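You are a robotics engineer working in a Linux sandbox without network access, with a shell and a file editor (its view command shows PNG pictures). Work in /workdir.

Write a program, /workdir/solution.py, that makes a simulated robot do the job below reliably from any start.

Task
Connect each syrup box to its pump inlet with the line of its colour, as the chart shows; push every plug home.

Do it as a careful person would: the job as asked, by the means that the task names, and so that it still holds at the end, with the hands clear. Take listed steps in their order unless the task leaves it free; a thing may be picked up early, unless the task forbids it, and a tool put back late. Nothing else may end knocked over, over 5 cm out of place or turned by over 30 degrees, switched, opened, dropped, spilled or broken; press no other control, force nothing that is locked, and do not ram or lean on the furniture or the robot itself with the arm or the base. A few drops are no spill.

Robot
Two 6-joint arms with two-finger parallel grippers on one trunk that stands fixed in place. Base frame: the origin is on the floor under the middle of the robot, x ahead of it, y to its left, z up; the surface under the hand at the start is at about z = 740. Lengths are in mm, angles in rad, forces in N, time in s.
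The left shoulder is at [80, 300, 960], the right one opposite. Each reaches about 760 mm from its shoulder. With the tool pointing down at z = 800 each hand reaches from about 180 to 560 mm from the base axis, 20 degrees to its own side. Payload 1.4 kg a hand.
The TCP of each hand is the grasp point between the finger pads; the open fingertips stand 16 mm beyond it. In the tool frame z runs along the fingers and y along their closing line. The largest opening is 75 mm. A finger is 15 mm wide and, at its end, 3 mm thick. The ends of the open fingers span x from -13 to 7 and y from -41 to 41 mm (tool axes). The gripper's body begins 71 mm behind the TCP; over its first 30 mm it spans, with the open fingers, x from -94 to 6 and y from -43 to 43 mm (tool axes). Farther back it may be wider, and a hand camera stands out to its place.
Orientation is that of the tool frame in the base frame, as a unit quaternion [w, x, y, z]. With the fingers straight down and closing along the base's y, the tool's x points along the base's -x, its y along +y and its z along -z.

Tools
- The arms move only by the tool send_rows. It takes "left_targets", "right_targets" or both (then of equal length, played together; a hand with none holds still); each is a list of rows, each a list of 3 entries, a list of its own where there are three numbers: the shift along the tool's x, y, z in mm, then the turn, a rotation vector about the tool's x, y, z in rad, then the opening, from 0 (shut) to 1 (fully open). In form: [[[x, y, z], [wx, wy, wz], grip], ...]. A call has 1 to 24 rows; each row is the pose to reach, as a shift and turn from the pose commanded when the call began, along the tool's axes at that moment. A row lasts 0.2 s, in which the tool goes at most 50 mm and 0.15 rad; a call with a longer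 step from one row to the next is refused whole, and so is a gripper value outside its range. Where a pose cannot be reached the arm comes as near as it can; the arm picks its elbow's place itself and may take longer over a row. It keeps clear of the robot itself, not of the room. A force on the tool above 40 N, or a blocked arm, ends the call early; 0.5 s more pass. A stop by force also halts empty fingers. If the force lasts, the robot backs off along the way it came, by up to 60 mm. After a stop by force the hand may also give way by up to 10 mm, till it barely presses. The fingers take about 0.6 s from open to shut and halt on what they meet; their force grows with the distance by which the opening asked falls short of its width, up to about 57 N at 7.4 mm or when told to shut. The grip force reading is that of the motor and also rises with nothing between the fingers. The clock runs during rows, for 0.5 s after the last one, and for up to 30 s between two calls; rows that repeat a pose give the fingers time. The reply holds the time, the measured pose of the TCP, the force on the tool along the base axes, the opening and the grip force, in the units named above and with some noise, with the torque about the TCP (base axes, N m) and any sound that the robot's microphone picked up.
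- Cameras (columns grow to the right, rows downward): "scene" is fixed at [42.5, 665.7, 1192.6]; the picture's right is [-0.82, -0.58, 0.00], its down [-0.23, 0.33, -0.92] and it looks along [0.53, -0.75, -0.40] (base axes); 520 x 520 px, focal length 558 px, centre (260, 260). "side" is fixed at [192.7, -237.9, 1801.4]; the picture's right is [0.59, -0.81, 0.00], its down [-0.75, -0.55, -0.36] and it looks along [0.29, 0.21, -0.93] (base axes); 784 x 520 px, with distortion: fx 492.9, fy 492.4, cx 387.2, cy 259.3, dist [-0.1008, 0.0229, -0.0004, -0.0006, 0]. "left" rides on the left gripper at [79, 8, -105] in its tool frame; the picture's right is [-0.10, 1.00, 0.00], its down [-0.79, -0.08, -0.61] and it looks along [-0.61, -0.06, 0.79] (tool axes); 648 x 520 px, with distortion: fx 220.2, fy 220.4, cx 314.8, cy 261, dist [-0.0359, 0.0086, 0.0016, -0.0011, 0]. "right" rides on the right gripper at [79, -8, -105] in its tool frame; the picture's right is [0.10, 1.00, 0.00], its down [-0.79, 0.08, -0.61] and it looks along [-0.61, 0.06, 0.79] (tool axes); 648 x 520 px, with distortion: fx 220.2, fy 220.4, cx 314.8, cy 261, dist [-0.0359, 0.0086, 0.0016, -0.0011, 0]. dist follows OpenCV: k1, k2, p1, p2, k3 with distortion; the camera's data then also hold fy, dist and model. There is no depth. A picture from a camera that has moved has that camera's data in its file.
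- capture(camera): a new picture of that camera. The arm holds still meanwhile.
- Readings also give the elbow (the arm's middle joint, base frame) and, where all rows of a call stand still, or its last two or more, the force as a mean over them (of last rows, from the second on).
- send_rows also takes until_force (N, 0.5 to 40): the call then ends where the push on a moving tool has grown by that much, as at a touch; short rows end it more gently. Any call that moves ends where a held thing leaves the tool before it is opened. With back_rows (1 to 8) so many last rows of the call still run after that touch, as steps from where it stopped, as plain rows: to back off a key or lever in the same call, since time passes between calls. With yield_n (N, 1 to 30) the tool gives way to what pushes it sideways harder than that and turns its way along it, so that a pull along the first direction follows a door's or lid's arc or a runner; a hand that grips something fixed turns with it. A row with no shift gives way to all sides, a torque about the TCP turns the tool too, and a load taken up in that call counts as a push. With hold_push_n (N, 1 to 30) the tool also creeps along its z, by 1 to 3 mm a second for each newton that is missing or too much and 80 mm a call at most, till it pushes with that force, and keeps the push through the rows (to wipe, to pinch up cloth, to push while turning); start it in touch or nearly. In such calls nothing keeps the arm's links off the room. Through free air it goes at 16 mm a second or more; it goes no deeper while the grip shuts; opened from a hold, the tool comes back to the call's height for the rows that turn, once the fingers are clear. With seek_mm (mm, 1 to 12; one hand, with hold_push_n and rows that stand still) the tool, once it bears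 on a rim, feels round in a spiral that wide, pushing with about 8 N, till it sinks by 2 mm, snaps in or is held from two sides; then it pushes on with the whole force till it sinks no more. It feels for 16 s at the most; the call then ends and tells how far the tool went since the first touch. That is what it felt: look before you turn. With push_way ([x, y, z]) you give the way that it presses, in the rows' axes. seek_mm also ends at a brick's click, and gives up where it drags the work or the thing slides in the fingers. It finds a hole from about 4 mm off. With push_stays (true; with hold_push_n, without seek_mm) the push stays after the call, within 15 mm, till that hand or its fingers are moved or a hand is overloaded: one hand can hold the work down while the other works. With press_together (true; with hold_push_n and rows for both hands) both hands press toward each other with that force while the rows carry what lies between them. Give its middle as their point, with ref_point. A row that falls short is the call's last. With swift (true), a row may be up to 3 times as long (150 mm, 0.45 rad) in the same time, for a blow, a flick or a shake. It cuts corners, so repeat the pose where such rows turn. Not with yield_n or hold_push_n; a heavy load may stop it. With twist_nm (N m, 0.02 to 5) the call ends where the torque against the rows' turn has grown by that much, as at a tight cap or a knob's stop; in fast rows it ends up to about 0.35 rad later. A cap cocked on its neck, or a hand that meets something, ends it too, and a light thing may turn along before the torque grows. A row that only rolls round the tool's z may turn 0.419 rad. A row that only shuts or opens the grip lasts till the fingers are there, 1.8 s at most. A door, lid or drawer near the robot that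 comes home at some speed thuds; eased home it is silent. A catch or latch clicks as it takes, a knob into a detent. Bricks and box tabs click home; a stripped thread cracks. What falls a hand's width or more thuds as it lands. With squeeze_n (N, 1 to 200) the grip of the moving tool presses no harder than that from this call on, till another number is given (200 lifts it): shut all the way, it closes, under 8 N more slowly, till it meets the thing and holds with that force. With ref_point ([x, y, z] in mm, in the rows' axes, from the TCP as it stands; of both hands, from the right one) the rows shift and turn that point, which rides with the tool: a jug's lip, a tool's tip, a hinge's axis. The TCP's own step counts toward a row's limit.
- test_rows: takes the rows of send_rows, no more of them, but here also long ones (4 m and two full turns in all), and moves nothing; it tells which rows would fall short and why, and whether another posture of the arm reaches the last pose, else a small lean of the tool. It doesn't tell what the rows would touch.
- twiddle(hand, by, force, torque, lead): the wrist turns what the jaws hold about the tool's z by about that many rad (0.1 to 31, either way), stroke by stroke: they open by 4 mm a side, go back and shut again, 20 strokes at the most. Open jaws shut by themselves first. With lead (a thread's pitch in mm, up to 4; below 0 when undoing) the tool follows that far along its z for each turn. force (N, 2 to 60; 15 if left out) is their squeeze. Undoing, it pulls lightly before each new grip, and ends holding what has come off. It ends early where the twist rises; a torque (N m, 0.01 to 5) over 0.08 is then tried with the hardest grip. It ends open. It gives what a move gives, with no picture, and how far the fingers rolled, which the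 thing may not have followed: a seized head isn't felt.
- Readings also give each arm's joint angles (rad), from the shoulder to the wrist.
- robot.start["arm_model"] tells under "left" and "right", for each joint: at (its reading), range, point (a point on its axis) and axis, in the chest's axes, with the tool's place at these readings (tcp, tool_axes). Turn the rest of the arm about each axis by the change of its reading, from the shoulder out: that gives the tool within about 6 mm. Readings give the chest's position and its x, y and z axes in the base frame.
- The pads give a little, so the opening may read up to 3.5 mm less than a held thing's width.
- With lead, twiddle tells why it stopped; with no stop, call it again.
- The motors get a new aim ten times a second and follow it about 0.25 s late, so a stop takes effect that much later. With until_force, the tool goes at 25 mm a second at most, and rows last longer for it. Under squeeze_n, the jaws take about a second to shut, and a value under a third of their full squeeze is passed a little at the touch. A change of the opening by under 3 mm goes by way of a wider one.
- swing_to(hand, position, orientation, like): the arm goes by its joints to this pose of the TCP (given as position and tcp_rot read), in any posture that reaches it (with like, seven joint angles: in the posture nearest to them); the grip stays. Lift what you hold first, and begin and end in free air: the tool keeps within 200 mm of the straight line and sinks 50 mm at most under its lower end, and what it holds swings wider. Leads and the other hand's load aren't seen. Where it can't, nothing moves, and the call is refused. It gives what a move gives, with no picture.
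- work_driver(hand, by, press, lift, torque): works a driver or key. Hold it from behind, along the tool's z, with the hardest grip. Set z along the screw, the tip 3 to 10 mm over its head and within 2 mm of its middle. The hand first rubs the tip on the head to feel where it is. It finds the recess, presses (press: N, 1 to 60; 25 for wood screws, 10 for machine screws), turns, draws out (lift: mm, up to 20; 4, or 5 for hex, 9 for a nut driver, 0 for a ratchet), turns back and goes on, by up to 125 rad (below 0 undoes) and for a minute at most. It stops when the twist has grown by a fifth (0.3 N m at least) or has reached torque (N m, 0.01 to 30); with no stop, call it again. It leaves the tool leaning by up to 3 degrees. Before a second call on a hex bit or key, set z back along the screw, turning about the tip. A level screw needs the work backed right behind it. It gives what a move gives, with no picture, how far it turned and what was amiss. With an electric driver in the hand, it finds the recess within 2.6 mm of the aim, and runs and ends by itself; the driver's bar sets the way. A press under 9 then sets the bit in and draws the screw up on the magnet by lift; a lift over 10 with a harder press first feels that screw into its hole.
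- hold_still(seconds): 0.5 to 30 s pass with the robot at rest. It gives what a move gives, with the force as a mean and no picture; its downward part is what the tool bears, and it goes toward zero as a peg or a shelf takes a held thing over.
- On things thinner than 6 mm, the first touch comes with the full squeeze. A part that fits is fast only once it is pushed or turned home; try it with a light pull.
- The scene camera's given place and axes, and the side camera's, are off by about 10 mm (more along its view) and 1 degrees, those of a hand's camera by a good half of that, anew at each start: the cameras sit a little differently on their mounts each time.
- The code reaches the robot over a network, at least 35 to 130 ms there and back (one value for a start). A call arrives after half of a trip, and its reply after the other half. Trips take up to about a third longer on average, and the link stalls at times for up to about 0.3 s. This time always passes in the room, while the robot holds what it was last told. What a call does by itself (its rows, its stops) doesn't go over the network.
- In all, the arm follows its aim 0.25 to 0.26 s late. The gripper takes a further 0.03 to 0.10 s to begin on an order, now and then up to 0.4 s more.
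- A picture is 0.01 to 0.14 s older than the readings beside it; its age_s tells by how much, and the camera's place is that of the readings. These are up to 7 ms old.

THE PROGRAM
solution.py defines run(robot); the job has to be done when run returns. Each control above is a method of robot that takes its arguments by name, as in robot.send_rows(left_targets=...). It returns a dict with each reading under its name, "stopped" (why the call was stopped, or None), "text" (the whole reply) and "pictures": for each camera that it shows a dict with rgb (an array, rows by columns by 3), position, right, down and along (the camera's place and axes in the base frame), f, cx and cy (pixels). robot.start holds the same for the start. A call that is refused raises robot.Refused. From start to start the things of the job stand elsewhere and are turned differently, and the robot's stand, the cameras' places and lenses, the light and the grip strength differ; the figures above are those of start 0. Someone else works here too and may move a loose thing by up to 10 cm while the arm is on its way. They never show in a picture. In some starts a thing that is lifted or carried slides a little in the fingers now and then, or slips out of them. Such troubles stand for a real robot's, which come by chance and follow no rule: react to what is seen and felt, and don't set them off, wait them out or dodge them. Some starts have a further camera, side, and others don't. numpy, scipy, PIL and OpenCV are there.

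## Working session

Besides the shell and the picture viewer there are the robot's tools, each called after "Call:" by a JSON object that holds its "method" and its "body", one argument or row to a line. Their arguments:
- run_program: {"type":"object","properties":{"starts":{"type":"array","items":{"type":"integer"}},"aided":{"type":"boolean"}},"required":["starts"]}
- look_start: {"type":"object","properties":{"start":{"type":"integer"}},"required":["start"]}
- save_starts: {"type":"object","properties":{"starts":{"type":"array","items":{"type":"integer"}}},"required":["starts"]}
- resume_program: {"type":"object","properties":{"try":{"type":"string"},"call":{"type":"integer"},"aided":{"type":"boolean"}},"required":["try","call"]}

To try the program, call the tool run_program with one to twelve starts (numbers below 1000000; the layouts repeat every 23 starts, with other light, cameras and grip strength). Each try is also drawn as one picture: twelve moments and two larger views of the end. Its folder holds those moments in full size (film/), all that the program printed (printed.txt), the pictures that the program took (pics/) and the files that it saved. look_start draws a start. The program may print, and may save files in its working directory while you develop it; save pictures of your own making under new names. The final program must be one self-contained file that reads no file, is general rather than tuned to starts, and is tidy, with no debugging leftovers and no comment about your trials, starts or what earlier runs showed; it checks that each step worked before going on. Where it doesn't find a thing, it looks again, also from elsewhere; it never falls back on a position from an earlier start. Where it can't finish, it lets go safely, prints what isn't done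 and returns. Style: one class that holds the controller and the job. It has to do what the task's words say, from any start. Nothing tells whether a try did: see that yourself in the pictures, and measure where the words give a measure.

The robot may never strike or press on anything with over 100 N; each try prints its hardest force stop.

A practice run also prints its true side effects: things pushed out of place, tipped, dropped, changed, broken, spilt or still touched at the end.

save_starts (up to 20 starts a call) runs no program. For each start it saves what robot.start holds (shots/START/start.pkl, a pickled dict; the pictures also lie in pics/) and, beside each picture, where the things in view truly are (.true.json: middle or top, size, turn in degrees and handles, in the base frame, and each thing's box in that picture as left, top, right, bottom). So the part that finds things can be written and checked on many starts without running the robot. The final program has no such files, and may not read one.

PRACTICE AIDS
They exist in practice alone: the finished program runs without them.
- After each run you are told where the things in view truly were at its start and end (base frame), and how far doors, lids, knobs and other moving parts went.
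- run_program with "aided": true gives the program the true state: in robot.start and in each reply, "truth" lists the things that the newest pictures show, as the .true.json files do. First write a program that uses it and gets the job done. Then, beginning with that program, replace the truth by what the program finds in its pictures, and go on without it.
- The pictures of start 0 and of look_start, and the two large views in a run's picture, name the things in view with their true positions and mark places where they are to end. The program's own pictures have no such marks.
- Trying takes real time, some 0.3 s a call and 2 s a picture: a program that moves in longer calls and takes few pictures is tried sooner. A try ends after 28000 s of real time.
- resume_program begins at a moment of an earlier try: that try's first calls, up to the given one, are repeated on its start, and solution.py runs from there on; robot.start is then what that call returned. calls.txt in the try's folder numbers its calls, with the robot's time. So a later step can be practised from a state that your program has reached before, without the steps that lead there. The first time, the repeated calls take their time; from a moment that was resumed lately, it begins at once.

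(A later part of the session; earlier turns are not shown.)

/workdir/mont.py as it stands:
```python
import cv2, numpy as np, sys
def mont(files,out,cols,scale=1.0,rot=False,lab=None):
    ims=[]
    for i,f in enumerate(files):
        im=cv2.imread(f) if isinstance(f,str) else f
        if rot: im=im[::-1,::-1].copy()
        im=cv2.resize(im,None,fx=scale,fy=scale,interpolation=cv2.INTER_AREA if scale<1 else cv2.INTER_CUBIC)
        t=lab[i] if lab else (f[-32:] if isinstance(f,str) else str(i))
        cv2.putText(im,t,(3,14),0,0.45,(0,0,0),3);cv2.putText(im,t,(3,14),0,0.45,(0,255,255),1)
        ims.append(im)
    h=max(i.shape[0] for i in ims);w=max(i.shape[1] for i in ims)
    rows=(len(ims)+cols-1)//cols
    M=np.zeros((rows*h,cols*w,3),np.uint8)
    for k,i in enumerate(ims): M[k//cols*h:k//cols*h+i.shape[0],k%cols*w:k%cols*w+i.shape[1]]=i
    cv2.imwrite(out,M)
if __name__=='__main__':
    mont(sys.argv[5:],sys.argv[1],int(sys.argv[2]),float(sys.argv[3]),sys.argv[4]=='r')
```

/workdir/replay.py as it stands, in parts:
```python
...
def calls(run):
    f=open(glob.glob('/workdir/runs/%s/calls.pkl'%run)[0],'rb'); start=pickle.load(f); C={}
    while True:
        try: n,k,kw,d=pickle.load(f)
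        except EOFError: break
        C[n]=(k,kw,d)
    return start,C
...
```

Call:
{"method": "run_program", "body": {
  "starts": [20,21,22,11,12,13,17,18,23,26,27,33]
}}

```text
start 20: the program ran to its end; ended at 727 s after 517 calls; force stops 0; side effects: none; picture: runs/016_start20/film.png
truly, at the start (base frame, mm): red line middle [417.0, 35.0, 744.0]; red plug middle [419.0, 337.0, 749.0], turned 179.0 degrees; red plug middle [418.0, -267.0, 749.0], turned 1.0 degrees; yellow line middle [488.0, 34.0, 744.0]; yellow plug middle [488.0, 337.0, 749.0], turned 1.0 degrees; yellow plug middle [488.0, -267.0, 749.0], turned 179.0 degrees; blue line middle [345.0, 35.0, 744.0]; blue plug middle [345.0, 337.0, 749.0], turned 6.0 degrees; blue plug middle [345.0, -267.0, 749.0], turned 2.0 degrees; orange line middle [454.0, 136.0, 744.0]; orange plug middle [431.0, 437.0, 749.0], turned 1.0 degrees; orange plug middle [436.0, -161.0, 749.0], turned 163.0 degrees; green line middle [382.0, 65.0, 744.0]; green plug middle [383.0, 367.0, 749.0], turned 179.0 degrees; green plug middle [382.0, -237.0, 749.0], turned 1.0 degrees; cola syrup box middle [593.0, 452.0, 807.0], turned -80.0 degrees
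truly, at the end (base frame, mm): red line middle [413.0, 212.0, 770.0]; red plug middle [506.0, 436.0, 785.0], turned 101.0 degrees; red plug middle [533.0, 112.0, 785.0], turned -89.0 degrees; yellow line middle [440.0, 115.0, 764.0]; yellow plug middle [533.0, 310.0, 785.0], turned 90.0 degrees; yellow plug middle [533.0, 66.0, 785.0], turned -146.0 degrees; blue line middle [391.0, 78.0, 759.0]; blue plug middle [533.0, 204.0, 785.0], turned -88.0 degrees; blue plug middle [533.0, -85.0, 785.0], turned -93.0 degrees; orange line middle [432.0, 17.0, 758.0]; orange plug middle [533.0, 159.0, 785.0], turned -87.0 degrees; orange plug middle [531.0, -211.0, 784.0], turned -136.0 degrees; green line middle [435.0, -104.0, 765.0]; green plug middle [533.0, 21.0, 785.0], turned 88.0 degrees; green plug middle [508.0, -337.0, 785.0], turned 88.0 degrees; ginger syrup box middle [597.0, -339.0, 807.0], turned -91.0 degrees
Every plug snapped home.

start 21: the program ran to its end; ended at 671 s after 467 calls; force stops 0; side effects: none; picture: runs/016_start21/film.png
truly, at the start (base frame, mm): red line middle [367.0, -15.0, 744.0]; red plug middle [369.0, 287.0, 749.0], turned 179.0 degrees; red plug middle [368.0, -317.0, 749.0], turned 1.0 degrees; yellow line middle [468.0, 13.0, 744.0]; yellow plug middle [469.0, 315.0, 749.0], turned 0.0 degrees; yellow plug middle [465.0, -289.0, 749.0], turned 179.0 degrees; blue line middle [294.0, -1.0, 744.0]; blue plug middle [297.0, 301.0, 749.0], turned 7.0 degrees; blue plug middle [291.0, -304.0, 749.0], turned 2.0 degrees; orange line middle [423.0, 15.0, 744.0]; orange plug middle [428.0, 317.0, 749.0], turned -1.0 degrees; orange plug middle [415.0, -287.0, 749.0], turned 178.0 degrees; green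 line middle [336.0, 81.0, 744.0]; green plug middle [358.0, 382.0, 749.0], turned 175.0 degrees; green plug middle [314.0, -220.0, 749.0], turned -4.0 degrees; lemon syrup box middle [570.0, 260.0, 807.0], turned -90.0 degrees
truly, at the end (base frame, mm): red line middle [394.0, 154.0, 764.0]; red plug middle [482.0, 384.0, 784.0], turned 88.0 degrees; red plug middle [483.0, 62.0, 785.0], turned 90.0 degrees; yellow line middle [413.0, 81.0, 758.0]; yellow plug middle [483.0, 260.0, 784.0], turned 91.0 degrees; yellow plug middle [482.0, 16.0, 785.0], turned 91.0 degrees; blue line middle [358.0, 41.0, 761.0]; blue plug middle [483.0, 154.0, 785.0], turned -86.0 degrees; blue plug middle [483.0, -135.0, 785.0], turned -92.0 degrees; orange line middle [383.0, -35.0, 760.0]; orange plug middle [483.0, 108.0, 785.0], turned 88.0 degrees; orange plug middle [482.0, -260.0, 785.0], turned -91.0 degrees; green line middle [358.0, -170.0, 759.0]; green plug middle [483.0, -29.0, 785.0], turned 88.0 degrees; green plug middle [465.0, -389.0, 785.0], turned -95.0 degrees; ginger syrup box middle [553.0, -397.0, 807.0], turned -95.0 degrees
Every plug snapped home.

start 22: the program ran to its end; ended at 934 s after 600 calls; force stops 0; side effects: none; picture: runs/016_start22/film.png
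truly, at the start (base frame, mm): red line middle [367.0, 85.0, 744.0]; red plug middle [369.0, 387.0, 749.0], turned 179.0 degrees; red plug middle [368.0, -217.0, 749.0], turned 1.0 degrees; yellow line middle [455.0, 106.0, 744.0]; yellow plug middle [447.0, 409.0, 749.0], turned 2.0 degrees; yellow plug middle [461.0, -195.0, 749.0], turned -179.0 degrees; blue line middle [293.0, 120.0, 744.0]; blue plug middle [292.0, 422.0, 749.0], turned 8.0 degrees; blue plug middle [295.0, -182.0, 749.0], turned 3.0 degrees; orange line middle [406.0, 88.0, 744.0]; orange plug middle [404.0, 391.0, 749.0], turned 1.0 degrees; orange plug middle [406.0, -213.0, 749.0], turned 180.0 degrees; green line middle [332.0, 208.0, 744.0]; green plug middle [341.0, 510.0, 749.0], turned 178.0 degrees; green plug middle [323.0, -94.0, 749.0], turned -1.0 degrees; syrup pump unit middle [570.0, 162.0, 800.0], turned -90.0 degrees
truly, at the end (base frame, mm): red line middle [378.0, 269.0, 763.0]; red plug middle [482.0, 490.0, 785.0], turned 92.0 degrees; red plug middle [482.0, 162.0, 785.0], turned 91.0 degrees; yellow line middle [401.0, 168.0, 763.0]; yellow plug middle [482.0, 360.0, 785.0], turned 92.0 degrees; yellow plug middle [482.0, 116.0, 785.0], turned 90.0 degrees; blue line middle [357.0, 135.0, 759.0]; blue plug middle [482.0, 254.0, 785.0], turned -84.0 degrees; blue plug middle [483.0, -35.0, 785.0], turned -93.0 degrees; orange line middle [373.0, 57.0, 758.0]; orange plug middle [482.0, 208.0, 785.0], turned -84.0 degrees; orange plug middle [481.0, -160.0, 785.0], turned -94.0 degrees; green line middle [387.0, -58.0, 769.0]; green plug middle [483.0, 70.0, 785.0], turned 87.0 degrees; green plug middle [479.0, -294.0, 785.0], turned -85.0 degrees; ginger syrup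 box middle [567.0, -295.0, 807.0], turned -91.0 degrees
Every plug snapped home.

start 11: the program ran to its end; ended at 1121 s after 671 calls; force stops 3, the hardest at 40 N; side effects: none; picture: runs/016_start11/film.png
truly, at the start (base frame, mm): red line middle [367.0, -65.0, 744.0]; red plug middle [368.0, 237.0, 749.0], turned 179.0 degrees; red plug middle [368.0, -367.0, 749.0], turned 1.0 degrees; yellow line middle [425.0, -110.0, 744.0]; yellow plug middle [420.0, 193.0, 749.0], turned 1.0 degrees; yellow plug middle [429.0, -411.0, 749.0], turned -180.0 degrees; blue line middle [271.0, -15.0, 744.0]; blue plug middle [271.0, 287.0, 749.0], turned 8.0 degrees; blue plug middle [272.0, -317.0, 749.0], turned 3.0 degrees; orange line middle [398.0, 24.0, 744.0]; orange plug middle [389.0, 326.0, 749.0], turned 2.0 degrees; orange plug middle [404.0, -278.0, 749.0], turned -179.0 degrees; green line middle [312.0, -4.0, 744.0]; green plug middle [310.0, 298.0, 749.0], turned 180.0 degrees; green plug middle [314.0, -306.0, 749.0], turned 1.0 degrees; tonic syrup box middle [570.0, -185.0, 807.0], turned -90.0 degrees
truly, at the end (base frame, mm): red line middle [389.0, 74.0, 767.0]; red plug middle [462.0, 336.0, 785.0], turned -83.0 degrees; red plug middle [442.0, -92.0, 785.0], turned 120.0 degrees; yellow line middle [362.0, 1.0, 763.0]; yellow plug middle [483.0, 211.0, 785.0], turned -90.0 degrees; yellow plug middle [475.0, -123.0, 785.0], turned -47.0 degrees; blue line middle [274.0, -168.0, 698.0]; blue plug middle [375.0, -28.0, 785.0], turned -46.0 degrees; blue plug middle [215.0, -221.0, 474.0], turned 90.0 degrees; orange line middle [373.0, -185.0, 761.0]; orange plug middle [409.0, -59.0, 785.0], turned -44.0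 degrees; orange plug middle [473.0, -372.0, 785.0], turned -100.0 degrees; green line middle [381.0, -280.0, 762.0]; green plug middle [508.0, -155.0, 785.0], turned -42.0 degrees; green plug middle [475.0, -484.0, 785.0], turned -86.0 degrees; cola syrup box middle [550.0, 345.0, 807.0], turned -84.0 degrees
Not done: red line not home in the pump; yellow line not home in the pump; blue line not home in its box; blue line not home in the pump; orange line not home in its box; orange line not home in the pump; green line not home in its box; green line not home in the pump

start 12: the program ran to its end; ended at 644 s after 458 calls; force stops 0; side effects: none; picture: runs/016_start12/film.png
truly, at the start (base frame, mm): red line middle [400.0, 6.0, 744.0]; red plug middle [442.0, 304.0, 749.0], turned 172.0 degrees; red plug middle [361.0, -292.0, 749.0], turned -6.0 degrees; yellow line middle [458.0, -188.0, 744.0]; yellow plug middle [454.0, 114.0, 749.0], turned 1.0 degrees; yellow plug middle [461.0, -490.0, 749.0], turned -180.0 degrees; blue line middle [298.0, -193.0, 744.0]; blue plug middle [301.0, 109.0, 749.0], turned 10.0 degrees; blue plug middle [296.0, -495.0, 749.0], turned 3.0 degrees; orange line middle [400.0, -94.0, 745.0]; orange plug middle [384.0, 199.0, 749.0], turned -15.0 degrees; orange plug middle [396.0, -387.0, 749.0], turned 152.0 degrees; green line middle [329.0, -106.0, 744.0]; green plug middle [343.0, 196.0, 749.0], turned 177.0 degrees; green plug middle [315.0, -408.0, 749.0], turned -2.0 degrees; tonic syrup box middle [570.0, -235.0, 807.0], turned -90.0 degrees
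truly, at the end (base frame, mm): red line middle [376.0, 68.0, 760.0]; red plug middle [477.0, 288.0, 785.0], turned 74.0 degrees; red plug middle [482.0, -38.0, 785.0], turned -102.0 degrees; yellow line middle [350.0, -3.0, 760.0]; yellow plug middle [483.0, 160.0, 785.0], turned -90.0 degrees; yellow plug middle [482.0, -83.0, 785.0], turned 92.0 degrees; blue line middle [360.0, -82.0, 758.0]; blue plug middle [483.0, 55.0, 785.0], turned -89.0 degrees; blue plug middle [483.0, -235.0, 785.0], turned 109.0 degrees; orange line middle [382.0, -129.0, 764.0]; orange plug middle [483.0, 9.0, 785.0], turned -89.0 degrees; orange plug middle [483.0, -360.0, 784.0], turned -93.0 degrees; green line middle [383.0, -255.0, 767.0]; green plug middle [482.0, -129.0, 785.0], turned 86.0 degrees; green plug middle [482.0, -485.0, 785.0], turned -100.0 degrees; cola syrup box middle [565.0, 293.0, 807.0], turned -87.0 degrees
Every plug snapped home.

start 13: the program ran to its end; ended at 840 s after 579 calls; force stops 0; side effects: none; picture: runs/016_start13/film.png
truly, at the start (base frame, mm): red line middle [367.0, -65.0, 744.0]; red plug middle [368.0, 237.0, 749.0], turned 179.0 degrees; red plug middle [368.0, -367.0, 749.0], turned 1.0 degrees; yellow line middle [460.0, -113.0, 744.0]; yellow plug middle [457.0, 190.0, 749.0], turned 1.0 degrees; yellow plug middle [461.0, -414.0, 749.0], turned 180.0 degrees; blue line middle [295.0, -65.0, 744.0]; blue plug middle [295.0, 237.0, 749.0], turned 6.0 degrees; blue plug middle [295.0, -367.0, 749.0], turned 2.0 degrees; orange line middle [427.0, 29.0, 744.0]; orange plug middle [452.0, 330.0, 749.0], turned -5.0 degrees; orange plug middle [399.0, -271.0, 749.0], turned 174.0 degrees; green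 line middle [326.0, 33.0, 744.0]; green plug middle [327.0, 336.0, 749.0], turned 179.0 degrees; green plug middle [327.0, -268.0, 749.0], turned 1.0 degrees; tonic syrup box middle [570.0, -185.0, 807.0], turned -90.0 degrees
truly, at the end (base frame, mm): red line middle [387.0, 109.0, 762.0]; red plug middle [483.0, 334.0, 785.0], turned -89.0 degrees; red plug middle [482.0, 12.0, 785.0], turned 91.0 degrees; yellow line middle [410.0, 21.0, 758.0]; yellow plug middle [483.0, 210.0, 785.0], turned 89.0 degrees; yellow plug middle [482.0, -34.0, 785.0], turned 92.0 degrees; blue line middle [359.0, -13.0, 758.0]; blue plug middle [482.0, 104.0, 785.0], turned -84.0 degrees; blue plug middle [482.0, -185.0, 785.0], turned 99.0 degrees; orange line middle [386.0, -83.0, 758.0]; orange plug middle [482.0, 59.0, 785.0], turned 80.0 degrees; orange plug middle [481.0, -310.0, 785.0], turned -92.0 degrees; green line middle [368.0, -220.0, 760.0]; green plug middle [482.0, -79.0, 785.0], turned 81.0 degrees; green plug middle [481.0, -435.0, 785.0], turned -90.0 degrees; mango syrup box middle [570.0, -310.0, 807.0], turned -90.0 degrees
Every plug snapped home.

start 17: the program ran to its end; ended at 874 s after 595 calls; force stops 0; side effects: none; picture: runs/016_start17/film.png
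truly, at the start (base frame, mm): red line middle [417.0, 35.0, 744.0]; red plug middle [418.0, 337.0, 749.0], turned 179.0 degrees; red plug middle [418.0, -267.0, 749.0], turned 1.0 degrees; yellow line middle [488.0, 40.0, 744.0]; yellow plug middle [487.0, 342.0, 749.0], turned 1.0 degrees; yellow plug middle [487.0, -262.0, 749.0], turned 179.0 degrees; blue line middle [329.0, 4.0, 744.0]; blue plug middle [321.0, 306.0, 749.0], turned 9.0 degrees; blue plug middle [338.0, -298.0, 749.0], turned 4.0 degrees; orange line middle [455.0, 123.0, 744.0]; orange plug middle [443.0, 425.0, 749.0], turned 3.0 degrees; orange plug middle [465.0, -179.0, 749.0], turned -178.0 degrees; green line middle [373.0, 112.0, 744.0]; green plug middle [356.0, 414.0, 749.0], turned -177.0 degrees; green plug middle [390.0, -189.0, 749.0], turned 4.0 degrees; syrup pump unit middle [620.0, 112.0, 800.0], turned -90.0 degrees
truly, at the end (base frame, mm): red line middle [411.0, 222.0, 760.0]; red plug middle [508.0, 437.0, 785.0], turned -29.0 degrees; red plug middle [533.0, 112.0, 785.0], turned -88.0 degrees; yellow line middle [407.0, 137.0, 763.0]; yellow plug middle [532.0, 310.0, 785.0], turned 88.0 degrees; yellow plug middle [533.0, 66.0, 785.0], turned 108.0 degrees; blue line middle [392.0, 52.0, 760.0]; blue plug middle [532.0, 204.0, 785.0], turned -87.0 degrees; blue plug middle [532.0, -85.0, 785.0], turned -92.0 degrees; orange line middle [424.0, 11.0, 758.0]; orange plug middle [532.0, 159.0, 785.0], turned 38.0 degrees; orange plug middle [532.0, -210.0, 784.0], turned -96.0 degrees; green line middle [425.0, -102.0, 771.0]; green plug middle [533.0, 21.0, 785.0], turned 86.0 degrees; green plug middle [516.0, -339.0, 785.0], turned -96.0 degrees; ginger syrup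 box middle [604.0, -347.0, 807.0], turned -95.0 degrees
Every plug snapped home.

start 18: the program ran to its end; ended at 912 s after 683 calls; force stops 0; side effects: none; picture: runs/016_start18/film.png
truly, at the start (base frame, mm): red line middle [376.0, -122.0, 746.0]; red plug middle [357.0, 178.0, 750.0], turned -3.0 degrees; red plug middle [395.0, -423.0, 749.0], turned -178.0 degrees; yellow line middle [453.0, -104.0, 744.0]; yellow plug middle [460.0, 198.0, 749.0], turned -1.0 degrees; yellow plug middle [443.0, -406.0, 749.0], turned 178.0 degrees; blue line middle [286.0, -64.0, 744.0]; blue plug middle [293.0, 238.0, 749.0], turned 6.0 degrees; blue plug middle [280.0, -366.0, 749.0], turned 1.0 degrees; orange line middle [415.0, 49.0, 744.0]; orange plug middle [429.0, 351.0, 749.0], turned -4.0 degrees; orange plug middle [438.0, -249.0, 749.0], turned -165.0 degrees; green line middle [360.0, -26.0, 745.0]; green plug middle [387.0, 274.0, 749.0], turned 173.0 degrees; green plug middle [341.0, -326.0, 749.0], turned -5.0 degrees; tonic syrup box middle [570.0, -185.0, 807.0], turned -90.0 degrees
truly, at the end (base frame, mm): red line middle [409.0, 95.0, 782.0]; red plug middle [481.0, 337.0, 785.0], turned -86.0 degrees; red plug middle [483.0, 12.0, 785.0], turned -91.0 degrees; yellow line middle [363.0, 28.0, 760.0]; yellow plug middle [481.0, 211.0, 785.0], turned -92.0 degrees; yellow plug middle [482.0, -34.0, 785.0], turned 101.0 degrees; blue line middle [376.0, -49.0, 785.0]; blue plug middle [482.0, 104.0, 785.0], turned -89.0 degrees; blue plug middle [481.0, -185.0, 785.0], turned -91.0 degrees; orange line middle [362.0, -99.0, 758.0]; orange plug middle [482.0, 58.0, 785.0], turned 65.0 degrees; orange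 plug middle [480.0, -310.0, 785.0], turned -101.0 degrees; green line middle [405.0, -185.0, 779.0]; green plug middle [483.0, -80.0, 785.0], turned 91.0 degrees; green plug middle [472.0, -438.0, 785.0], turned -106.0 degrees; mango syrup box middle [571.0, -310.0, 807.0], turned -90.0 degrees
Not done: orange line not home in its box

start 23: the program ran to its end; ended at 1157 s after 819 calls; force stops 0; side effects: none; picture: runs/016_start23/film.png
truly, at the start (base frame, mm): red line middle [415.0, -178.0, 744.0]; red plug middle [417.0, 124.0, 749.0], turned 179.0 degrees; red plug middle [415.0, -480.0, 749.0], turned 0.0 degrees; yellow line middle [448.0, -157.0, 747.0]; yellow plug middle [480.0, 135.0, 749.0], turned -13.0 degrees; yellow plug middle [472.0, -451.0, 749.0], turned -180.0 degrees; blue line middle [329.0, -71.0, 744.0]; blue plug middle [328.0, 231.0, 749.0], turned 8.0 degrees; blue plug middle [330.0, -373.0, 749.0], turned 3.0 degrees; orange line middle [494.0, -58.0, 744.0]; orange plug middle [497.0, 243.0, 749.0], turned 2.0 degrees; orange plug middle [463.0, -357.0, 749.0], turned -26.0 degrees; green line middle [480.0, -22.0, 745.0]; green plug middle [445.0, 275.0, 749.0], turned -1.0 degrees; green plug middle [512.0, -319.0, 749.0], turned -174.0 degrees; lemon syrup box middle [620.0, 160.0, 807.0], turned -90.0 degrees
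truly, at the end (base frame, mm): red line middle [386.0, 113.0, 761.0]; red plug middle [513.0, 290.0, 785.0], turned -91.0 degrees; red plug middle [533.0, -38.0, 785.0], turned 92.0 degrees; yellow line middle [439.0, -36.0, 765.0]; yellow plug middle [532.0, 160.0, 785.0], turned 91.0 degrees; yellow plug middle [533.0, -84.0, 784.0], turned -100.0 degrees; blue line middle [394.0, -76.0, 758.0]; blue plug middle [532.0, 54.0, 785.0], turned -88.0 degrees; blue plug middle [530.0, -235.0, 785.0], turned -92.0 degrees; orange line middle [416.0, -149.0, 759.0]; orange plug middle [532.0, 8.0, 785.0], turned 89.0 degrees; orange plug middle [532.0, -360.0, 785.0], turned -89.0 degrees; green line middle [378.0, -316.0, 751.0]; green plug middle [478.0, -97.0, 750.0], turned -104.0 degrees; green plug middle [532.0, -485.0, 785.0], turned 95.0 degrees; cola syrup box middle [601.0, 290.0, 807.0], turned -90.0 degrees
Not done: green line not home in the pump

start 26: the program ran to its end; ended at 895 s after 636 calls; force stops 0; side effects: none; picture: runs/016_start26/film.png
truly, at the start (base frame, mm): red line middle [420.0, -184.0, 744.0]; red plug middle [411.0, 118.0, 749.0], turned -178.0 degrees; red plug middle [432.0, -485.0, 749.0], turned 3.0 degrees; yellow line middle [500.0, -112.0, 744.0]; yellow plug middle [497.0, 190.0, 749.0], turned 1.0 degrees; yellow plug middle [502.0, -414.0, 749.0], turned 180.0 degrees; blue line middle [363.0, -218.0, 744.0]; blue plug middle [356.0, 84.0, 749.0], turned -179.0 degrees; blue plug middle [377.0, -520.0, 749.0], turned 4.0 degrees; orange line middle [450.0, -88.0, 744.0]; orange plug middle [451.0, 214.0, 749.0], turned 0.0 degrees; orange plug middle [447.0, -390.0, 749.0], turned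 179.0 degrees; green line middle [414.0, -59.0, 746.0]; green plug middle [397.0, 236.0, 749.0], turned 178.0 degrees; green plug middle [527.0, -329.0, 749.0], turned 29.0 degrees; cola syrup box middle [576.0, 297.0, 807.0], turned -85.0 degrees
truly, at the end (base frame, mm): red line middle [433.0, 57.0, 770.0]; red plug middle [528.0, 290.0, 785.0], turned -82.0 degrees; red plug middle [533.0, -38.0, 785.0], turned 92.0 degrees; yellow line middle [411.0, 0.0, 772.0]; yellow plug middle [532.0, 160.0, 785.0], turned 88.0 degrees; yellow plug middle [533.0, -84.0, 785.0], turned 101.0 degrees; blue line middle [417.0, -122.0, 766.0]; blue plug middle [533.0, 54.0, 785.0], turned 85.0 degrees; blue plug middle [532.0, -235.0, 785.0], turned -100.0 degrees; orange line middle [419.0, -144.0, 758.0]; orange plug middle [533.0, 8.0, 785.0], turned -89.0 degrees; orange plug middle [532.0, -360.0, 784.0], turned -99.0 degrees; green line middle [431.0, -256.0, 763.0]; green plug middle [533.0, -130.0, 785.0], turned 89.0 degrees; green plug middle [527.0, -489.0, 785.0], turned 83.0 degrees; mango syrup box middle [621.0, -360.0, 807.0], turned -90.0 degrees
Every plug snapped home.

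start 27: the program ran to its end; ended at 798 s after 556 calls; force stops 0; side effects: none; picture: runs/016_start27/film.png
truly, at the start (base frame, mm): red line middle [375.0, -137.0, 744.0]; red plug middle [369.0, 165.0, 749.0], turned -179.0 degrees; red plug middle [383.0, -439.0, 749.0], turned 2.0 degrees; yellow line middle [443.0, -114.0, 744.0]; yellow plug middle [433.0, 189.0, 749.0], turned 2.0 degrees; yellow plug middle [452.0, -415.0, 749.0], turned -179.0 degrees; blue line middle [278.0, -60.0, 744.0]; blue plug middle [286.0, 242.0, 749.0], turned 6.0 degrees; blue plug middle [271.0, -362.0, 749.0], turned 1.0 degrees; orange line middle [404.0, -25.0, 744.0]; orange plug middle [403.0, 278.0, 749.0], turned 1.0 degrees; orange plug middle [403.0, -326.0, 749.0], turned 179.0 degrees; green line middle [346.0, -55.0, 744.0]; green plug middle [348.0, 248.0, 749.0], turned 179.0 degrees; green plug middle [344.0, -356.0, 749.0], turned 0.0 degrees; tonic syrup box middle [570.0, -185.0, 807.0], turned -90.0 degrees
truly, at the end (base frame, mm): red line middle [344.0, 130.0, 763.0]; red plug middle [455.0, 340.0, 784.0], turned 88.0 degrees; red plug middle [483.0, 12.0, 785.0], turned 93.0 degrees; yellow line middle [344.0, 56.0, 764.0]; yellow plug middle [449.0, 212.0, 785.0], turned -84.0 degrees; yellow plug middle [483.0, -34.0, 785.0], turned 95.0 degrees; blue line middle [345.0, -22.0, 757.0]; blue plug middle [482.0, 104.0, 785.0], turned -91.0 degrees; blue plug middle [481.0, -185.0, 785.0], turned -92.0 degrees; orange line middle [377.0, -85.0, 759.0]; orange plug middle [482.0, 59.0, 785.0], turned -106.0 degrees; orange plug middle [482.0, -310.0, 785.0], turned -91.0 degrees; green line middle [352.0, -253.0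, 758.0]; green plug middle [483.0, -80.0, 785.0], turned -86.0 degrees; green plug middle [483.0, -435.0, 785.0], turned 103.0 degrees; cola syrup box middle [542.0, 353.0, 807.0], turned -81.0 degrees
Not done: yellow line not home in its box

start 33: the program ran to its end; ended at 759 s after 522 calls; force stops 0; side effects: none; picture: runs/016_start33/film.png
truly, at the start (base frame, mm): red line middle [366.0, -116.0, 746.0]; red plug middle [368.0, 186.0, 749.0], turned 179.0 degrees; red plug middle [368.0, -417.0, 749.0], turned 1.0 degrees; yellow line middle [454.0, -116.0, 744.0]; yellow plug middle [452.0, 186.0, 749.0], turned 1.0 degrees; yellow plug middle [453.0, -418.0, 749.0], turned 180.0 degrees; blue line middle [282.0, -171.0, 744.0]; blue plug middle [289.0, 131.0, 749.0], turned 6.0 degrees; blue plug middle [274.0, -473.0, 749.0], turned 1.0 degrees; orange line middle [412.0, -64.0, 744.0]; orange plug middle [413.0, 238.0, 749.0], turned 0.0 degrees; orange plug middle [409.0, -366.0, 749.0], turned 179.0 degrees; green line middle [381.0, -211.0, 744.0]; green plug middle [333.0, 86.0, 749.0], turned -172.0 degrees; green plug middle [417.0, -509.0, 749.0], turned 9.0 degrees; tonic syrup box middle [570.0, -235.0, 807.0], turned -90.0 degrees
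truly, at the end (base frame, mm): red line middle [387.0, 53.0, 771.0]; red plug middle [458.0, 290.0, 785.0], turned -93.0 degrees; red plug middle [482.0, -38.0, 785.0], turned -90.0 degrees; yellow line middle [358.0, -12.0, 768.0]; yellow plug middle [483.0, 160.0, 785.0], turned 85.0 degrees; yellow plug middle [482.0, -84.0, 785.0], turned 92.0 degrees; blue line middle [374.0, -92.0, 772.0]; blue plug middle [482.0, 54.0, 785.0], turned -89.0 degrees; blue plug middle [482.0, -235.0, 785.0], turned 103.0 degrees; orange line middle [369.0, -143.0, 758.0]; orange plug middle [482.0, 9.0, 785.0], turned -89.0 degrees; orange plug middle [482.0, -360.0, 785.0], turned -92.0 degrees; green line middle [361.0, -275.0, 772.0]; green plug middle [482.0, -130.0, 785.0], turned -88.0 degrees; green plug middle [483.0, -485.0, 785.0], turned -92.0 degrees; cola syrup box middle [548.0, 289.0, 807.0], turned -91.0 degrees
Every plug snapped home.
```

```bash
cd /workdir; cp -r parts tmp/parts016; python3 sm.py '016_start11' '016_start23' '016_start18' '016_start27' | cut -c1-330
```

```text
== runs/016_start11  blu>P
63 gre>P l 1 40 lean10 0.3 L w16.5 |P73 astray [-5. 1. 3.] .21! OK ;
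96 yel>P r 1 40 0.0 L w16.2 |P104 <stopped in row> .12! OK ;
125 ora>P l 1 40 0.0 L w16.5 |P133 <stopped in row> .12! OK ; red>P
183 gre>B r 1 40 0.0 L w16.5 |P191 astray [-5. -1. 9.] <stopped in row> <stopped in row> <stopped in row> <stopped in row> .9 pull5 INSERT FAILED 217 ;
222 gre>B push_home at 0.8125 [-4.28 1.34 -2.46] <stopped in row> <stopped in row> <stopped in row> ;
246 gre>B push_home at 0.8541666666666666 [-0.83 0.28 -1.72] <stopped in row> TUG 264 yellow [452.05 299.18 749.01] [406. 96. 740.] [-120.45 -68.2 -0. ] right width 4.1 missed red pump [np.float64(0.0), np.float64(0.0)] missed blue pump [np.float64(0.0)] missed orange pump [np.float64(0.08333333333333333), np.float64(0.0)] misse
276 yel>B l 1 40 0.0 L w16.6 |P284 astray [-20. -5. -4.] astray [-5. 1. 0.] <stopped in row> .13! OK missed red pump [np.float64(0.0), np.float64(0.0)] missed yellow pump [np.float64(0.0), np.float64(0.08333333333333333)] missed blue pump [np.float64(0.0)] missed orange pump [np.float64(0.0), np.float64(0.0)] missed green pump [
307 red>B l 1 40 sk-26 o39 0.9 L w16.4 |P315 astray [-5. -1. 1.] <stopped in row> .12! OK missed yellow pump [np.float64(0.0), np.float64(0.0625)] ;
337 blu>P l -1 25 relay 4.0 L PICK FAILED ;
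345 ora>P l -1 40 relay 4.3 PICK FAILED TUG 351 yellow [ 477.82 -139.25 749.03] [338. -96. 740.] [-61.51 20.65 -0. ] left width 8.9 ;
363 ora>B r 1 40 lean20 sk26 o39 1.5 L w16.4 |P371 astray [-7. -3. 4.] <stopped in row> .-1 <stopped in row> .1 <stopped in row> .0 <stopped in row> .0 .3 <stopped in row> .3 <stopped in row> .0 . <stopped in row> .0 <stopped in row> .1 <stopped in row> .0 INSERT FAILED 444 SD444[406,-360,749,-75,16] ;
453 ora>B r 1 40 sk13 o35 0.4 L L w16.3 |P463 <stopped in row> .0 . <stopped in row> <stopped in row> <stopped in row> .10! OK ;
494 blu>B r 1 40 0.0 L L L-none(500) PICK FAILED ;
505 blu>P r -1 25 relay 4.0 L PICK FAILED missed orange orange [np.float64(0.020833333333333332)] missed green green [np.float64(0.0)] ;
515 blu>B r 1 40 2.0 L-none(517) PICK FAILED missed orange orange [np.float64(0.08333333333333333)] missed green green [np.float64(0.0)] ;
522 ora>P r -1 40 relay 4.3 PICK FAILED ;
530 gre>P r 1 40 lean20 0.7 L-none(532) PICK FAILED ;
537 red>P r -1 40 lean-10 relay 4.6 L L L-none(543) PICK FAILED TUG 548 blue [406.59 119.98 748.95] [332. 16. 740.] [-55.25 -56.74 -0. ] left TUG 555 yellow [ 482.46 -149.69 748.95] [ 330. -124. 740.] [-53.26 11.61 -0. ] left width 7.7 TUG 567 yellow [ 479.58 -150.23 748.98] [ 278. -110. 740.] [-1.26 13.69 -0. ] left width 4.2 ;
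579 red>P l 1 40 lean-10 0.3 <stopped in row> PICK FAILED ;
587 blu>P l 1 40 lean20 sk26 o39 1.5 L-none(589) PICK FAILED ;
594 ora>P l 1 40 0.0 PICK FAILED ;
600 blu>B r 1 40 sk13 o35 0.4 L-none(602) PICK FAILED ;
607 gre>B push_home ;
613 gre>B push_home ;
619 gre>B push_home ;
625 gre>B push_home ;
631 gre>B push_home <stopped in row> ;
638 blu>P l 1 40 sk26 o39 2.9 PICK FAILED ;
644 ora>P r 1 40 0.0 <stopped in row> PICK FAILED ;
652 blu>P l 1 40 0.0 PICK FAILED ;
658 yel>P r -1 40 relay 4.3 L-none(660) PICK FAILED TUG 665 orange [ 498.66 -383.72 749.04] [ 390. -314. 740.] [-111.16 37.71 -0. ] right width 0.0 END 1120.9 [('red', 'pump'), ('yellow', 'pump'), ('blue', 'blue'), ('blue', 'pump'), ('orange', 'orange'), ('orange', 'pump'), ('green', 'green'), ('green', 'pump')] ;

== runs/016_start23  blu>P
61 blu>B r 1 40 0.0 L w16.7 |P69 <stopped in row> <stopped in row> <stopped in row> <stopped in row> .10 pull9 INSERT FAILED 94 ;
99 blu>B push_home at 0.8541666666666666 [-1.46 0.55 -1.63] <stopped in row> ;
117 yel>P r 1 40 0.0 L w16.4 |P126 <stopped in row> .13! OK ;
147 ora>P l 1 40 lean-20 0.7 L w16.1 |P155 H(0,-6,0) astray [-4. 8. 1.] astray [-4. 0. 5.] .3 .19! OK ;
184 red>P r 1 40 0.0 L w16.3 |P193 . .17! OK ;
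215 yel>B l 1 40 0.0 L h10.0 w16.3^ |P223 astray [-8. 7. 1.] <stopped in row> .15! OK ;
245 gre>B r 1 40 lean20 0.7 L w16.5 |P253 H(0,-6,-1) <stopped in row> <stopped in row> .15! OK ;
279 ora>B r 1 40 0.0 L w16.1 |P287 <stopped in row> .12! OK ;
308 gre>P r 1 40 0.0 L h10.0 w3.6^ PICK FAILED ;
321 gre>P r 1 40 lean-10 0.3 L h19.0 w3.3 PICK FAILED ;
333 red>B l 1 40 lean10 sk-26 o39 1.2 L w16.3 |P341 astray [-15. -3. -3.] <stopped in row> <stopped in row> <stopped in row> .13 pull12 INSERT FAILED 366 ;
371 red>B push_home at 0.9583333333333334 [-0.35 0.62 -1.33] ;
388 gre>P r 1 40 2.0 L h12.0 w3.8^ PICK FAILED ;
401 gre>P r 1 25 relay 3.0 L-none(403) PICK FAILED ;
408 gre>P l 1 25 relay 3.5 L h10.0 w3.4^ PICK FAILED ;
425 gre>P r 1 10 lean-10 relay 3.6 L h10.0 w4.5^ PICK FAILED ;
442 gre>P r 1 40 lean20 sk13 o35 1.1 L-none(445) PICK FAILED TUG 462 green [450. 52. 740.] [424. -18. 740.] [-61.79 -65.62 0. ] left width 0.0 TUG 481 green [452. 52. 740.] [402. -74. 740.] [-59.44 -65.06 0. ] left width 4.5 ;
493 gre>P r 1 40 0.0 L-none(496) PICK FAILED ;
501 gre>P r 1 40 2.0 L-none(503) PICK FAILED TUG 508 green [347.26 24.36 748.85] [358. -40. 740.] [ 76.43 -68.42 0. ] left width 4.6 ;
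520 gre>P r 1 40 0.0 L w16.2 |P528 astray [-19. -4. -6.] astray [-9. 2. -1.] astray [-8. 2. 0.] astray [-7. 2. 1.] H(0,0,4) .4 .4 astray [-6. 2. 1.] astray [-7. 1. -0.] astray [-7. 1. -0.] H(0,0,4) <stopped in row> <stopped in row> <stopped in row> .0 pull-7 |P574 INSERT FAILED 575 SD575[412,-100,749,90,16] ;
584 gre>P r 1 40 0.0 L w16.4 |P592 astray [-7. 1. -0.] H(0,0,4) <stopped in row> <stopped in row> <stopped in row> .2 pull-9 |P617 astray [-8. 2. -0.] astray [-8. 1. -0.] astray [-6. 1. 1.] .7 <stopped in row> <stopped in row> <stopped in row> .4 pull-2 |P650 astray [-9. 4. -0.] astray [-9. 3. 0.] astray [-8. 1. -0.] <stopped in
747 gre>P r 1 40 0.0 L w16.8 |P755 astray [-7. 2. 0.] astray [-6. 2. 1.] H(0,0,3) .4 <stopped in row> <stopped in row> <stopped in row> .2 pull-7 |P787 astray [-8. 2. -0.] astray [-7. 2. 1.] astray [-7. 2. 1.] H(0,0,3) <stopped in row> <stopped in row> <stopped in row> .2 pull-5 |P813 INSERT FAILED 814 SD814[472,-100,749,30,16] 

== runs/016_start18 
33 blu>P l 1 40 sk-26 o39 0.9 L w16.1 |P41 <stopped in row> .13! OK ; ora>P
91 yel>P r 1 40 lean10 0.3 L w16.4 |P99 astray [-17. 7. 6.] <stopped in row> .13! OK ;
122 red>P r 1 40 0.0 L w16.7 |P131 astray [-9. 3. 6.] .4 .4 <stopped in row> .13! OK ;
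164 gre>P l 1 40 0.0 L w16.5 |P173 astray [-6. 0. 4.] astray [-6. -2. 3.] .18! OK ;
197 ora>B r 1 40 0.0 L w16.4 |P205 <stopped in row> .0 .3 <stopped in row> <stopped in row> <stopped in row> <stopped in row> <stopped in row> <stopped in row> .10 pull9 INSERT FAILED 246 ;
251 ora>B push_home at 0.875 [-0.2 0.43 -2.13] <stopped in row> <stopped in row> <stopped in row> <stopped in row> ;
277 ora>B push_home at 0.875 [ 0.1 0.35 -2.07] <stopped in row> <stopped in row> <stopped in row> ;
301 ora>B push_home at 0.8958333333333334 [-0.39 0.59 -1.48] <stopped in row> <stopped in row> <stopped in row> <stopped in row> ;
327 yel>B l 1 40 lean-20 0.7 L w16.4 |P335 astray [-16. -10. -8.] astray [-14. -2. -2.] <stopped in row> <stopped in row> <stopped in row> .8 pull7 INSERT FAILED 361 ;
366 yel>B push_home at 0.9166666666666666 [-0.93 0.3 -0.6 ] <stopped in row> <stopped in row> <stopped in row> <stopped in row> ;
392 yel>B push_home at 0.8958333333333334 [-5.08 0.49 0.62] <stopped in row> ;
409 gre>B r 1 40 0.0 L w16.5 |P417 astray [-13. -7. -0.] <stopped in row> <stopped in row> <stopped in row> <stopped in row> .9 pull7 INSERT FAILED 443 ;
448 gre>B push_home at 0.7916666666666666 [ 0.13 0.3 -2.41] <stopped in row> <stopped in row> <stopped in row> <stopped in row> ;
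474 gre>B push_home at 0.7916666666666666 [ 0.01 0.7 -1.87] <stopped in row> <stopped in row> ;
498 red>B r 1 25 relay 3.5 L h10.0 w16.3^ SD505[305,100,749,60,16] ;
514 red>B l 1 40 sk-26 o39 0.9 L w16.1 |P522 astray [-16. -7. -3.] astray [-13. -5. -0.] <stopped in row> <stopped in row> <stopped in row> <stopped in row> <stopped in row> .7 pull6 INSERT FAILED 551 ;
556 red>B push_home at 0.8958333333333334 [-1.07 -2.2 -1.16] <stopped in row> <stopped in row> <stopped in row> <stopped in row> ;
582 red>B push_home at 0.8958333333333334 [-1.65 -1.96 -0.95] <stopped in row> <stopped in row> <stopped in row> ;
606 blu>B r 1 40 sk26 o39 0.9 L w16.5 |P614 astray [-11. 9. 1.] <stopped in row> <stopped in row> <stopped in row> <stopped in row> <stopped in row> .8 pull7 INSERT FAILED 642 ;
647 blu>B push_home at 0.7083333333333334 [-0.9 0.79 -2.24] <stopped in row> <stopped in row> ;
670 blu>B push_home at 0.6875 [ 1.94 0.46 -1.84] END 911.5 [('orange', 'orange')] ;

== runs/016_start27 
33 blu>P l 1 40 sk-26 o39 0.9 L w16.2 |P41 . <stopped in row> .13! OK ;
63 blu>B r 1 40 0.0 L w16.1 |P71 astray [-9. 4. 6.] <stopped in row> .13! OK ; yel>P
124 red>P r 1 40 0.0 L w16.3 |P133 . .17! OK ;
155 gre>P l 1 40 sk-13 o35 0.4 L w16.8 |P164 astray [-14. -4. 7.] .19! OK ;
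188 ora>P l 1 40 lean-10 sk-13 o35 0.8 L w16.5 |P196 astray [-12. -4. 5.] .17! OK ;
218 ora>B r 1 40 sk26 o39 0.9 L w16.2 |P226 <stopped in row> <stopped in row> <stopped in row> <stopped in row> .6 pull5 INSERT FAILED 251 ;
256 ora>B push_home at 0.9166666666666666 [-2.28 0.53 -1.32] <stopped in row> ;
274 gre>B r 1 40 0.0 L w16.3 |P282 <stopped in row> <stopped in row> <stopped in row> <stopped in row> .13! OK TUG 312 yellow [441.58 154.27 748.95] [412. 90. 740.] [-104.54 -63.09 -0. ] right width 0.1 ;
323 yel>B l 1 40 lean-20 sk-13 o35 1.1 L L w16.8 |P333 H(0,5,0) astray [-9. -4. -5.] .3 .2 <stopped in row> <stopped in row> <stopped in row> <stopped in row> .7 pull6 INSERT FAILED 370 ;
375 yel>B push_home at 0.8958333333333334 [-8.8 -1.13 -1.21] <stopped in row> <stopped in row> <stopped in row> <stopped in row> ;
401 yel>B push_home at 0.9375 [-1.02 -0.66 -1.86] <stopped in row> <stopped in row> <stopped in row> <stopped in row> ;
427 yel>B push_home at 0.9791666666666666 [-2.62 -0.29 -1.01] <stopped in row> <stopped in row> <stopped in row> <stopped in row> ;
453 red>B r 1 25 relay 3.5 L-none(456) PICK FAILED ;
461 red>B r 1 40 relay 3.8 L L-none(466) PICK FAILED TUG 471 red [326.39 62.18 748.89] [322. -8. 740.] [ 34.94 -69.31 0. ] left width 0.0 ;
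482 red>B r 1 10 relay 3.8 L-none(485) PICK FAILED ;
490 red>B l -1 25 relay 4.0 L w16.1 SD496[365,160,749,75,16] ;
505 red>B r 1 25 relay 3.5 L h18.0 w16.6 SD512[365,160,749,75,16] ;
521 red>B l 1 40 lean10 sk-26 o39 1.2 L w16.6 |P529 .4 <stopped in row> .15! OK END 798.4 [('yellow', 'yellow')] ;
```

View /workdir/runs/016_start11/film.png

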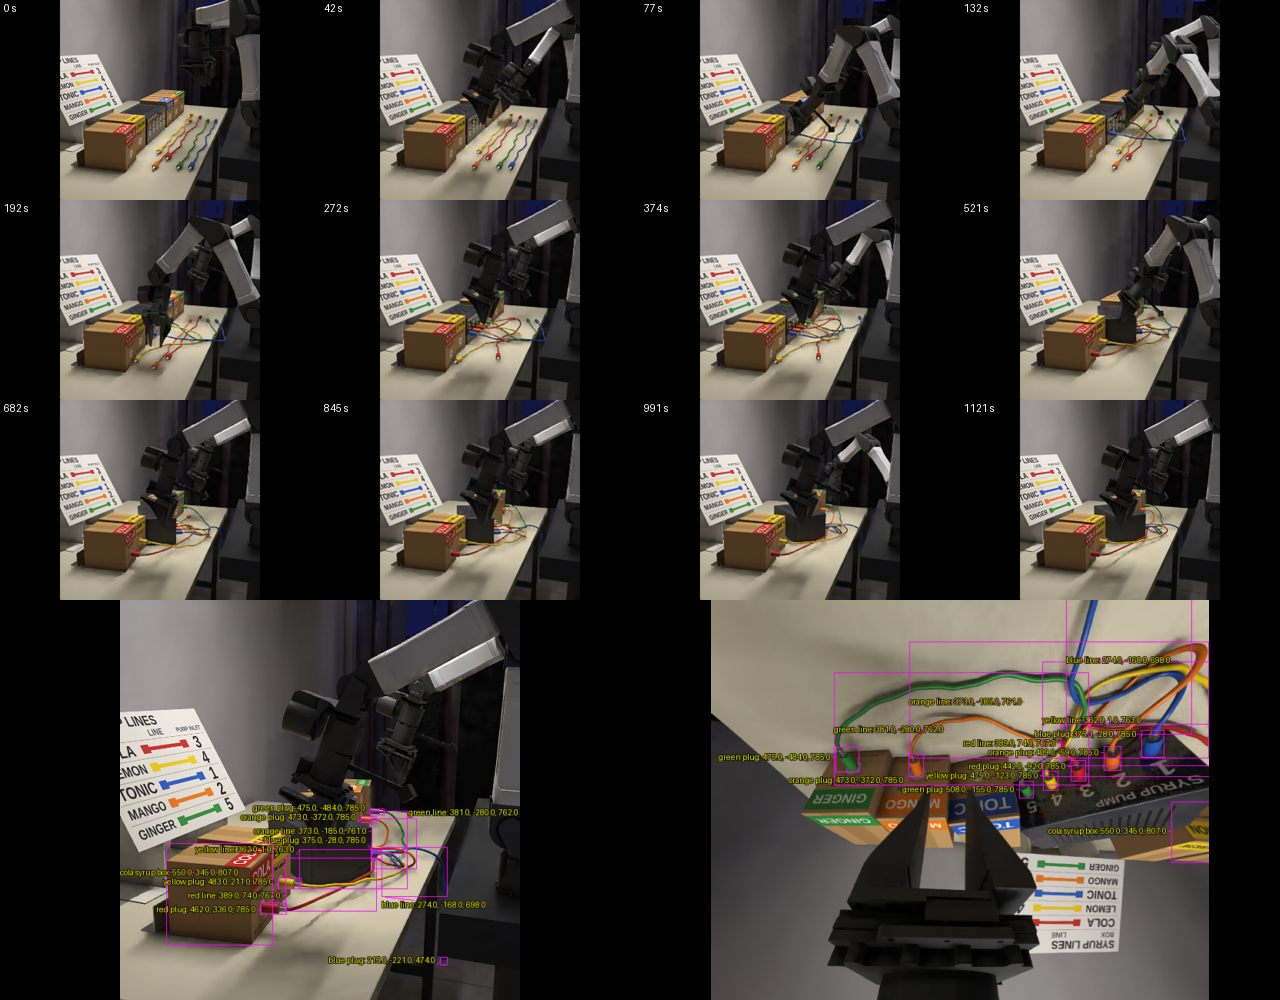

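```bash
cd /workdir && cat > /tmp/v.py <<'EOF'
from replay import *
s,C=calls('016_start11')
for n in range(256,277):
    k,kw,d=C[n]; h='left' if 'left_targets' in kw or 'left' in (kw.get('camera'),kw.get('hand')) else 'right'
    print(n,d['clock'],k,h,len(kw.get(h+'_targets',[])),d[h+'_position'],d[h+'_force'],d[h+'_opening'],d.get('stopped'),d.get('heard'))
EOF
python3 /tmp/v.py; python3 replay.py 016_start11 242 280; cat runs/016_start11/printed.txt | head; ls runs/016_start11
```

```text
256 370.5 swing_to right 0 [466.1, -446.0, 809.0] [-0.3, 0.4, 0.1] 16.4 None None
257 371.3 send_rows right 1 [465.2, -448.4, 808.8] [0.5, 0.1, 0.4] 16.4 None None
258 372.5 send_rows right 2 [465.1, -447.7, 808.8] [0.2, 0.6, 0.7] 30.5 None None
259 374.3 send_rows right 6 [451.2, -447.1, 834.9] [3.3, -0.3, -1.4] 30.5 None None
260 376.7 send_rows right 9 [362.5, -324.3, 936.7] [-0.4, -0.3, -1.7] 30.5 None None
261 378.2 send_rows right 2 [362.7, -323.8, 937.8] [-0.8, -0.7, -0.9] 75.1 None None
Not done: red line not home in the pump; yellow line not home in the pump; blue line not home in its box; blue line not home in the pump; orange line not home in its box; orange line not home in the pump; green line not home in its box; green line not home in the pump
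calls.pkl
calls.txt
film
film.png
log.txt
pics
printed.txt
solution.pyTraceback (most recent call last):
  File "/tmp/v.py", line 5, in <module>
    print(n,d['clock'],k,h,len(kw.get(h+'_targets',[])),d[h+'_position'],d[h+'_force'],d[h+'_opening'],d.get('stopped'),d.get('heard'))
            ~^^^^^^^^^
KeyError: 'clock'
```

```bash
cd /workdir && sed -i "s/    print(n,d\['clock'\]/    if k!='capture': print(n,d['clock']/; s/range(256,277)/range(262,277)/" /tmp/v.py; python3 /tmp/v.py
```

```text
263 379.9 send_rows left 4 [351.0, 324.0, 928.1] [0.1, -0.3, -0.7] 74.8 None None
265 383.9 send_rows left 6 [339.7, 407.7, 938.3] [-3.1, -2.3, -2.0] 74.8 None None
266 388.9 send_rows right 21 [401.9, 104.1, 848.2] [-0.4, -1.0, 0.8] 35.9 None None
267 391.5 send_rows right 10 [409.6, 108.7, 776.6] [-0.6, -0.1, 3.1] 35.9 None None
268 392.7 send_rows right 2 [415.1, 104.6, 775.8] [1.0, 0.5, 2.7] 4.1 None None
269 397.7 send_rows right 22 [310.3, 40.0, 790.6] [6.9, 0.3, -0.7] 4.1 None None
270 398.9 send_rows right 2 [291.9, 40.1, 781.5] [1.4, 0.1, 1.0] 30.3 None None
271 401.4 send_rows right 9 [290.3, 43.9, 827.0] [0.8, 0.1, -1.7] 30.1 None None
272 405.2 send_rows right 16 [361.8, -317.9, 931.7] [0.5, 0.2, -1.9] 30.1 None None
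273 406.6 send_rows right 2 [361.6, -318.0, 932.0] [0.4, 0.8, -1.7] 74.9 None None
275 408.8 send_rows left 6 [343.9, 322.4, 927.8] [1.3, 1.4, 1.3] 74.8 None None
```

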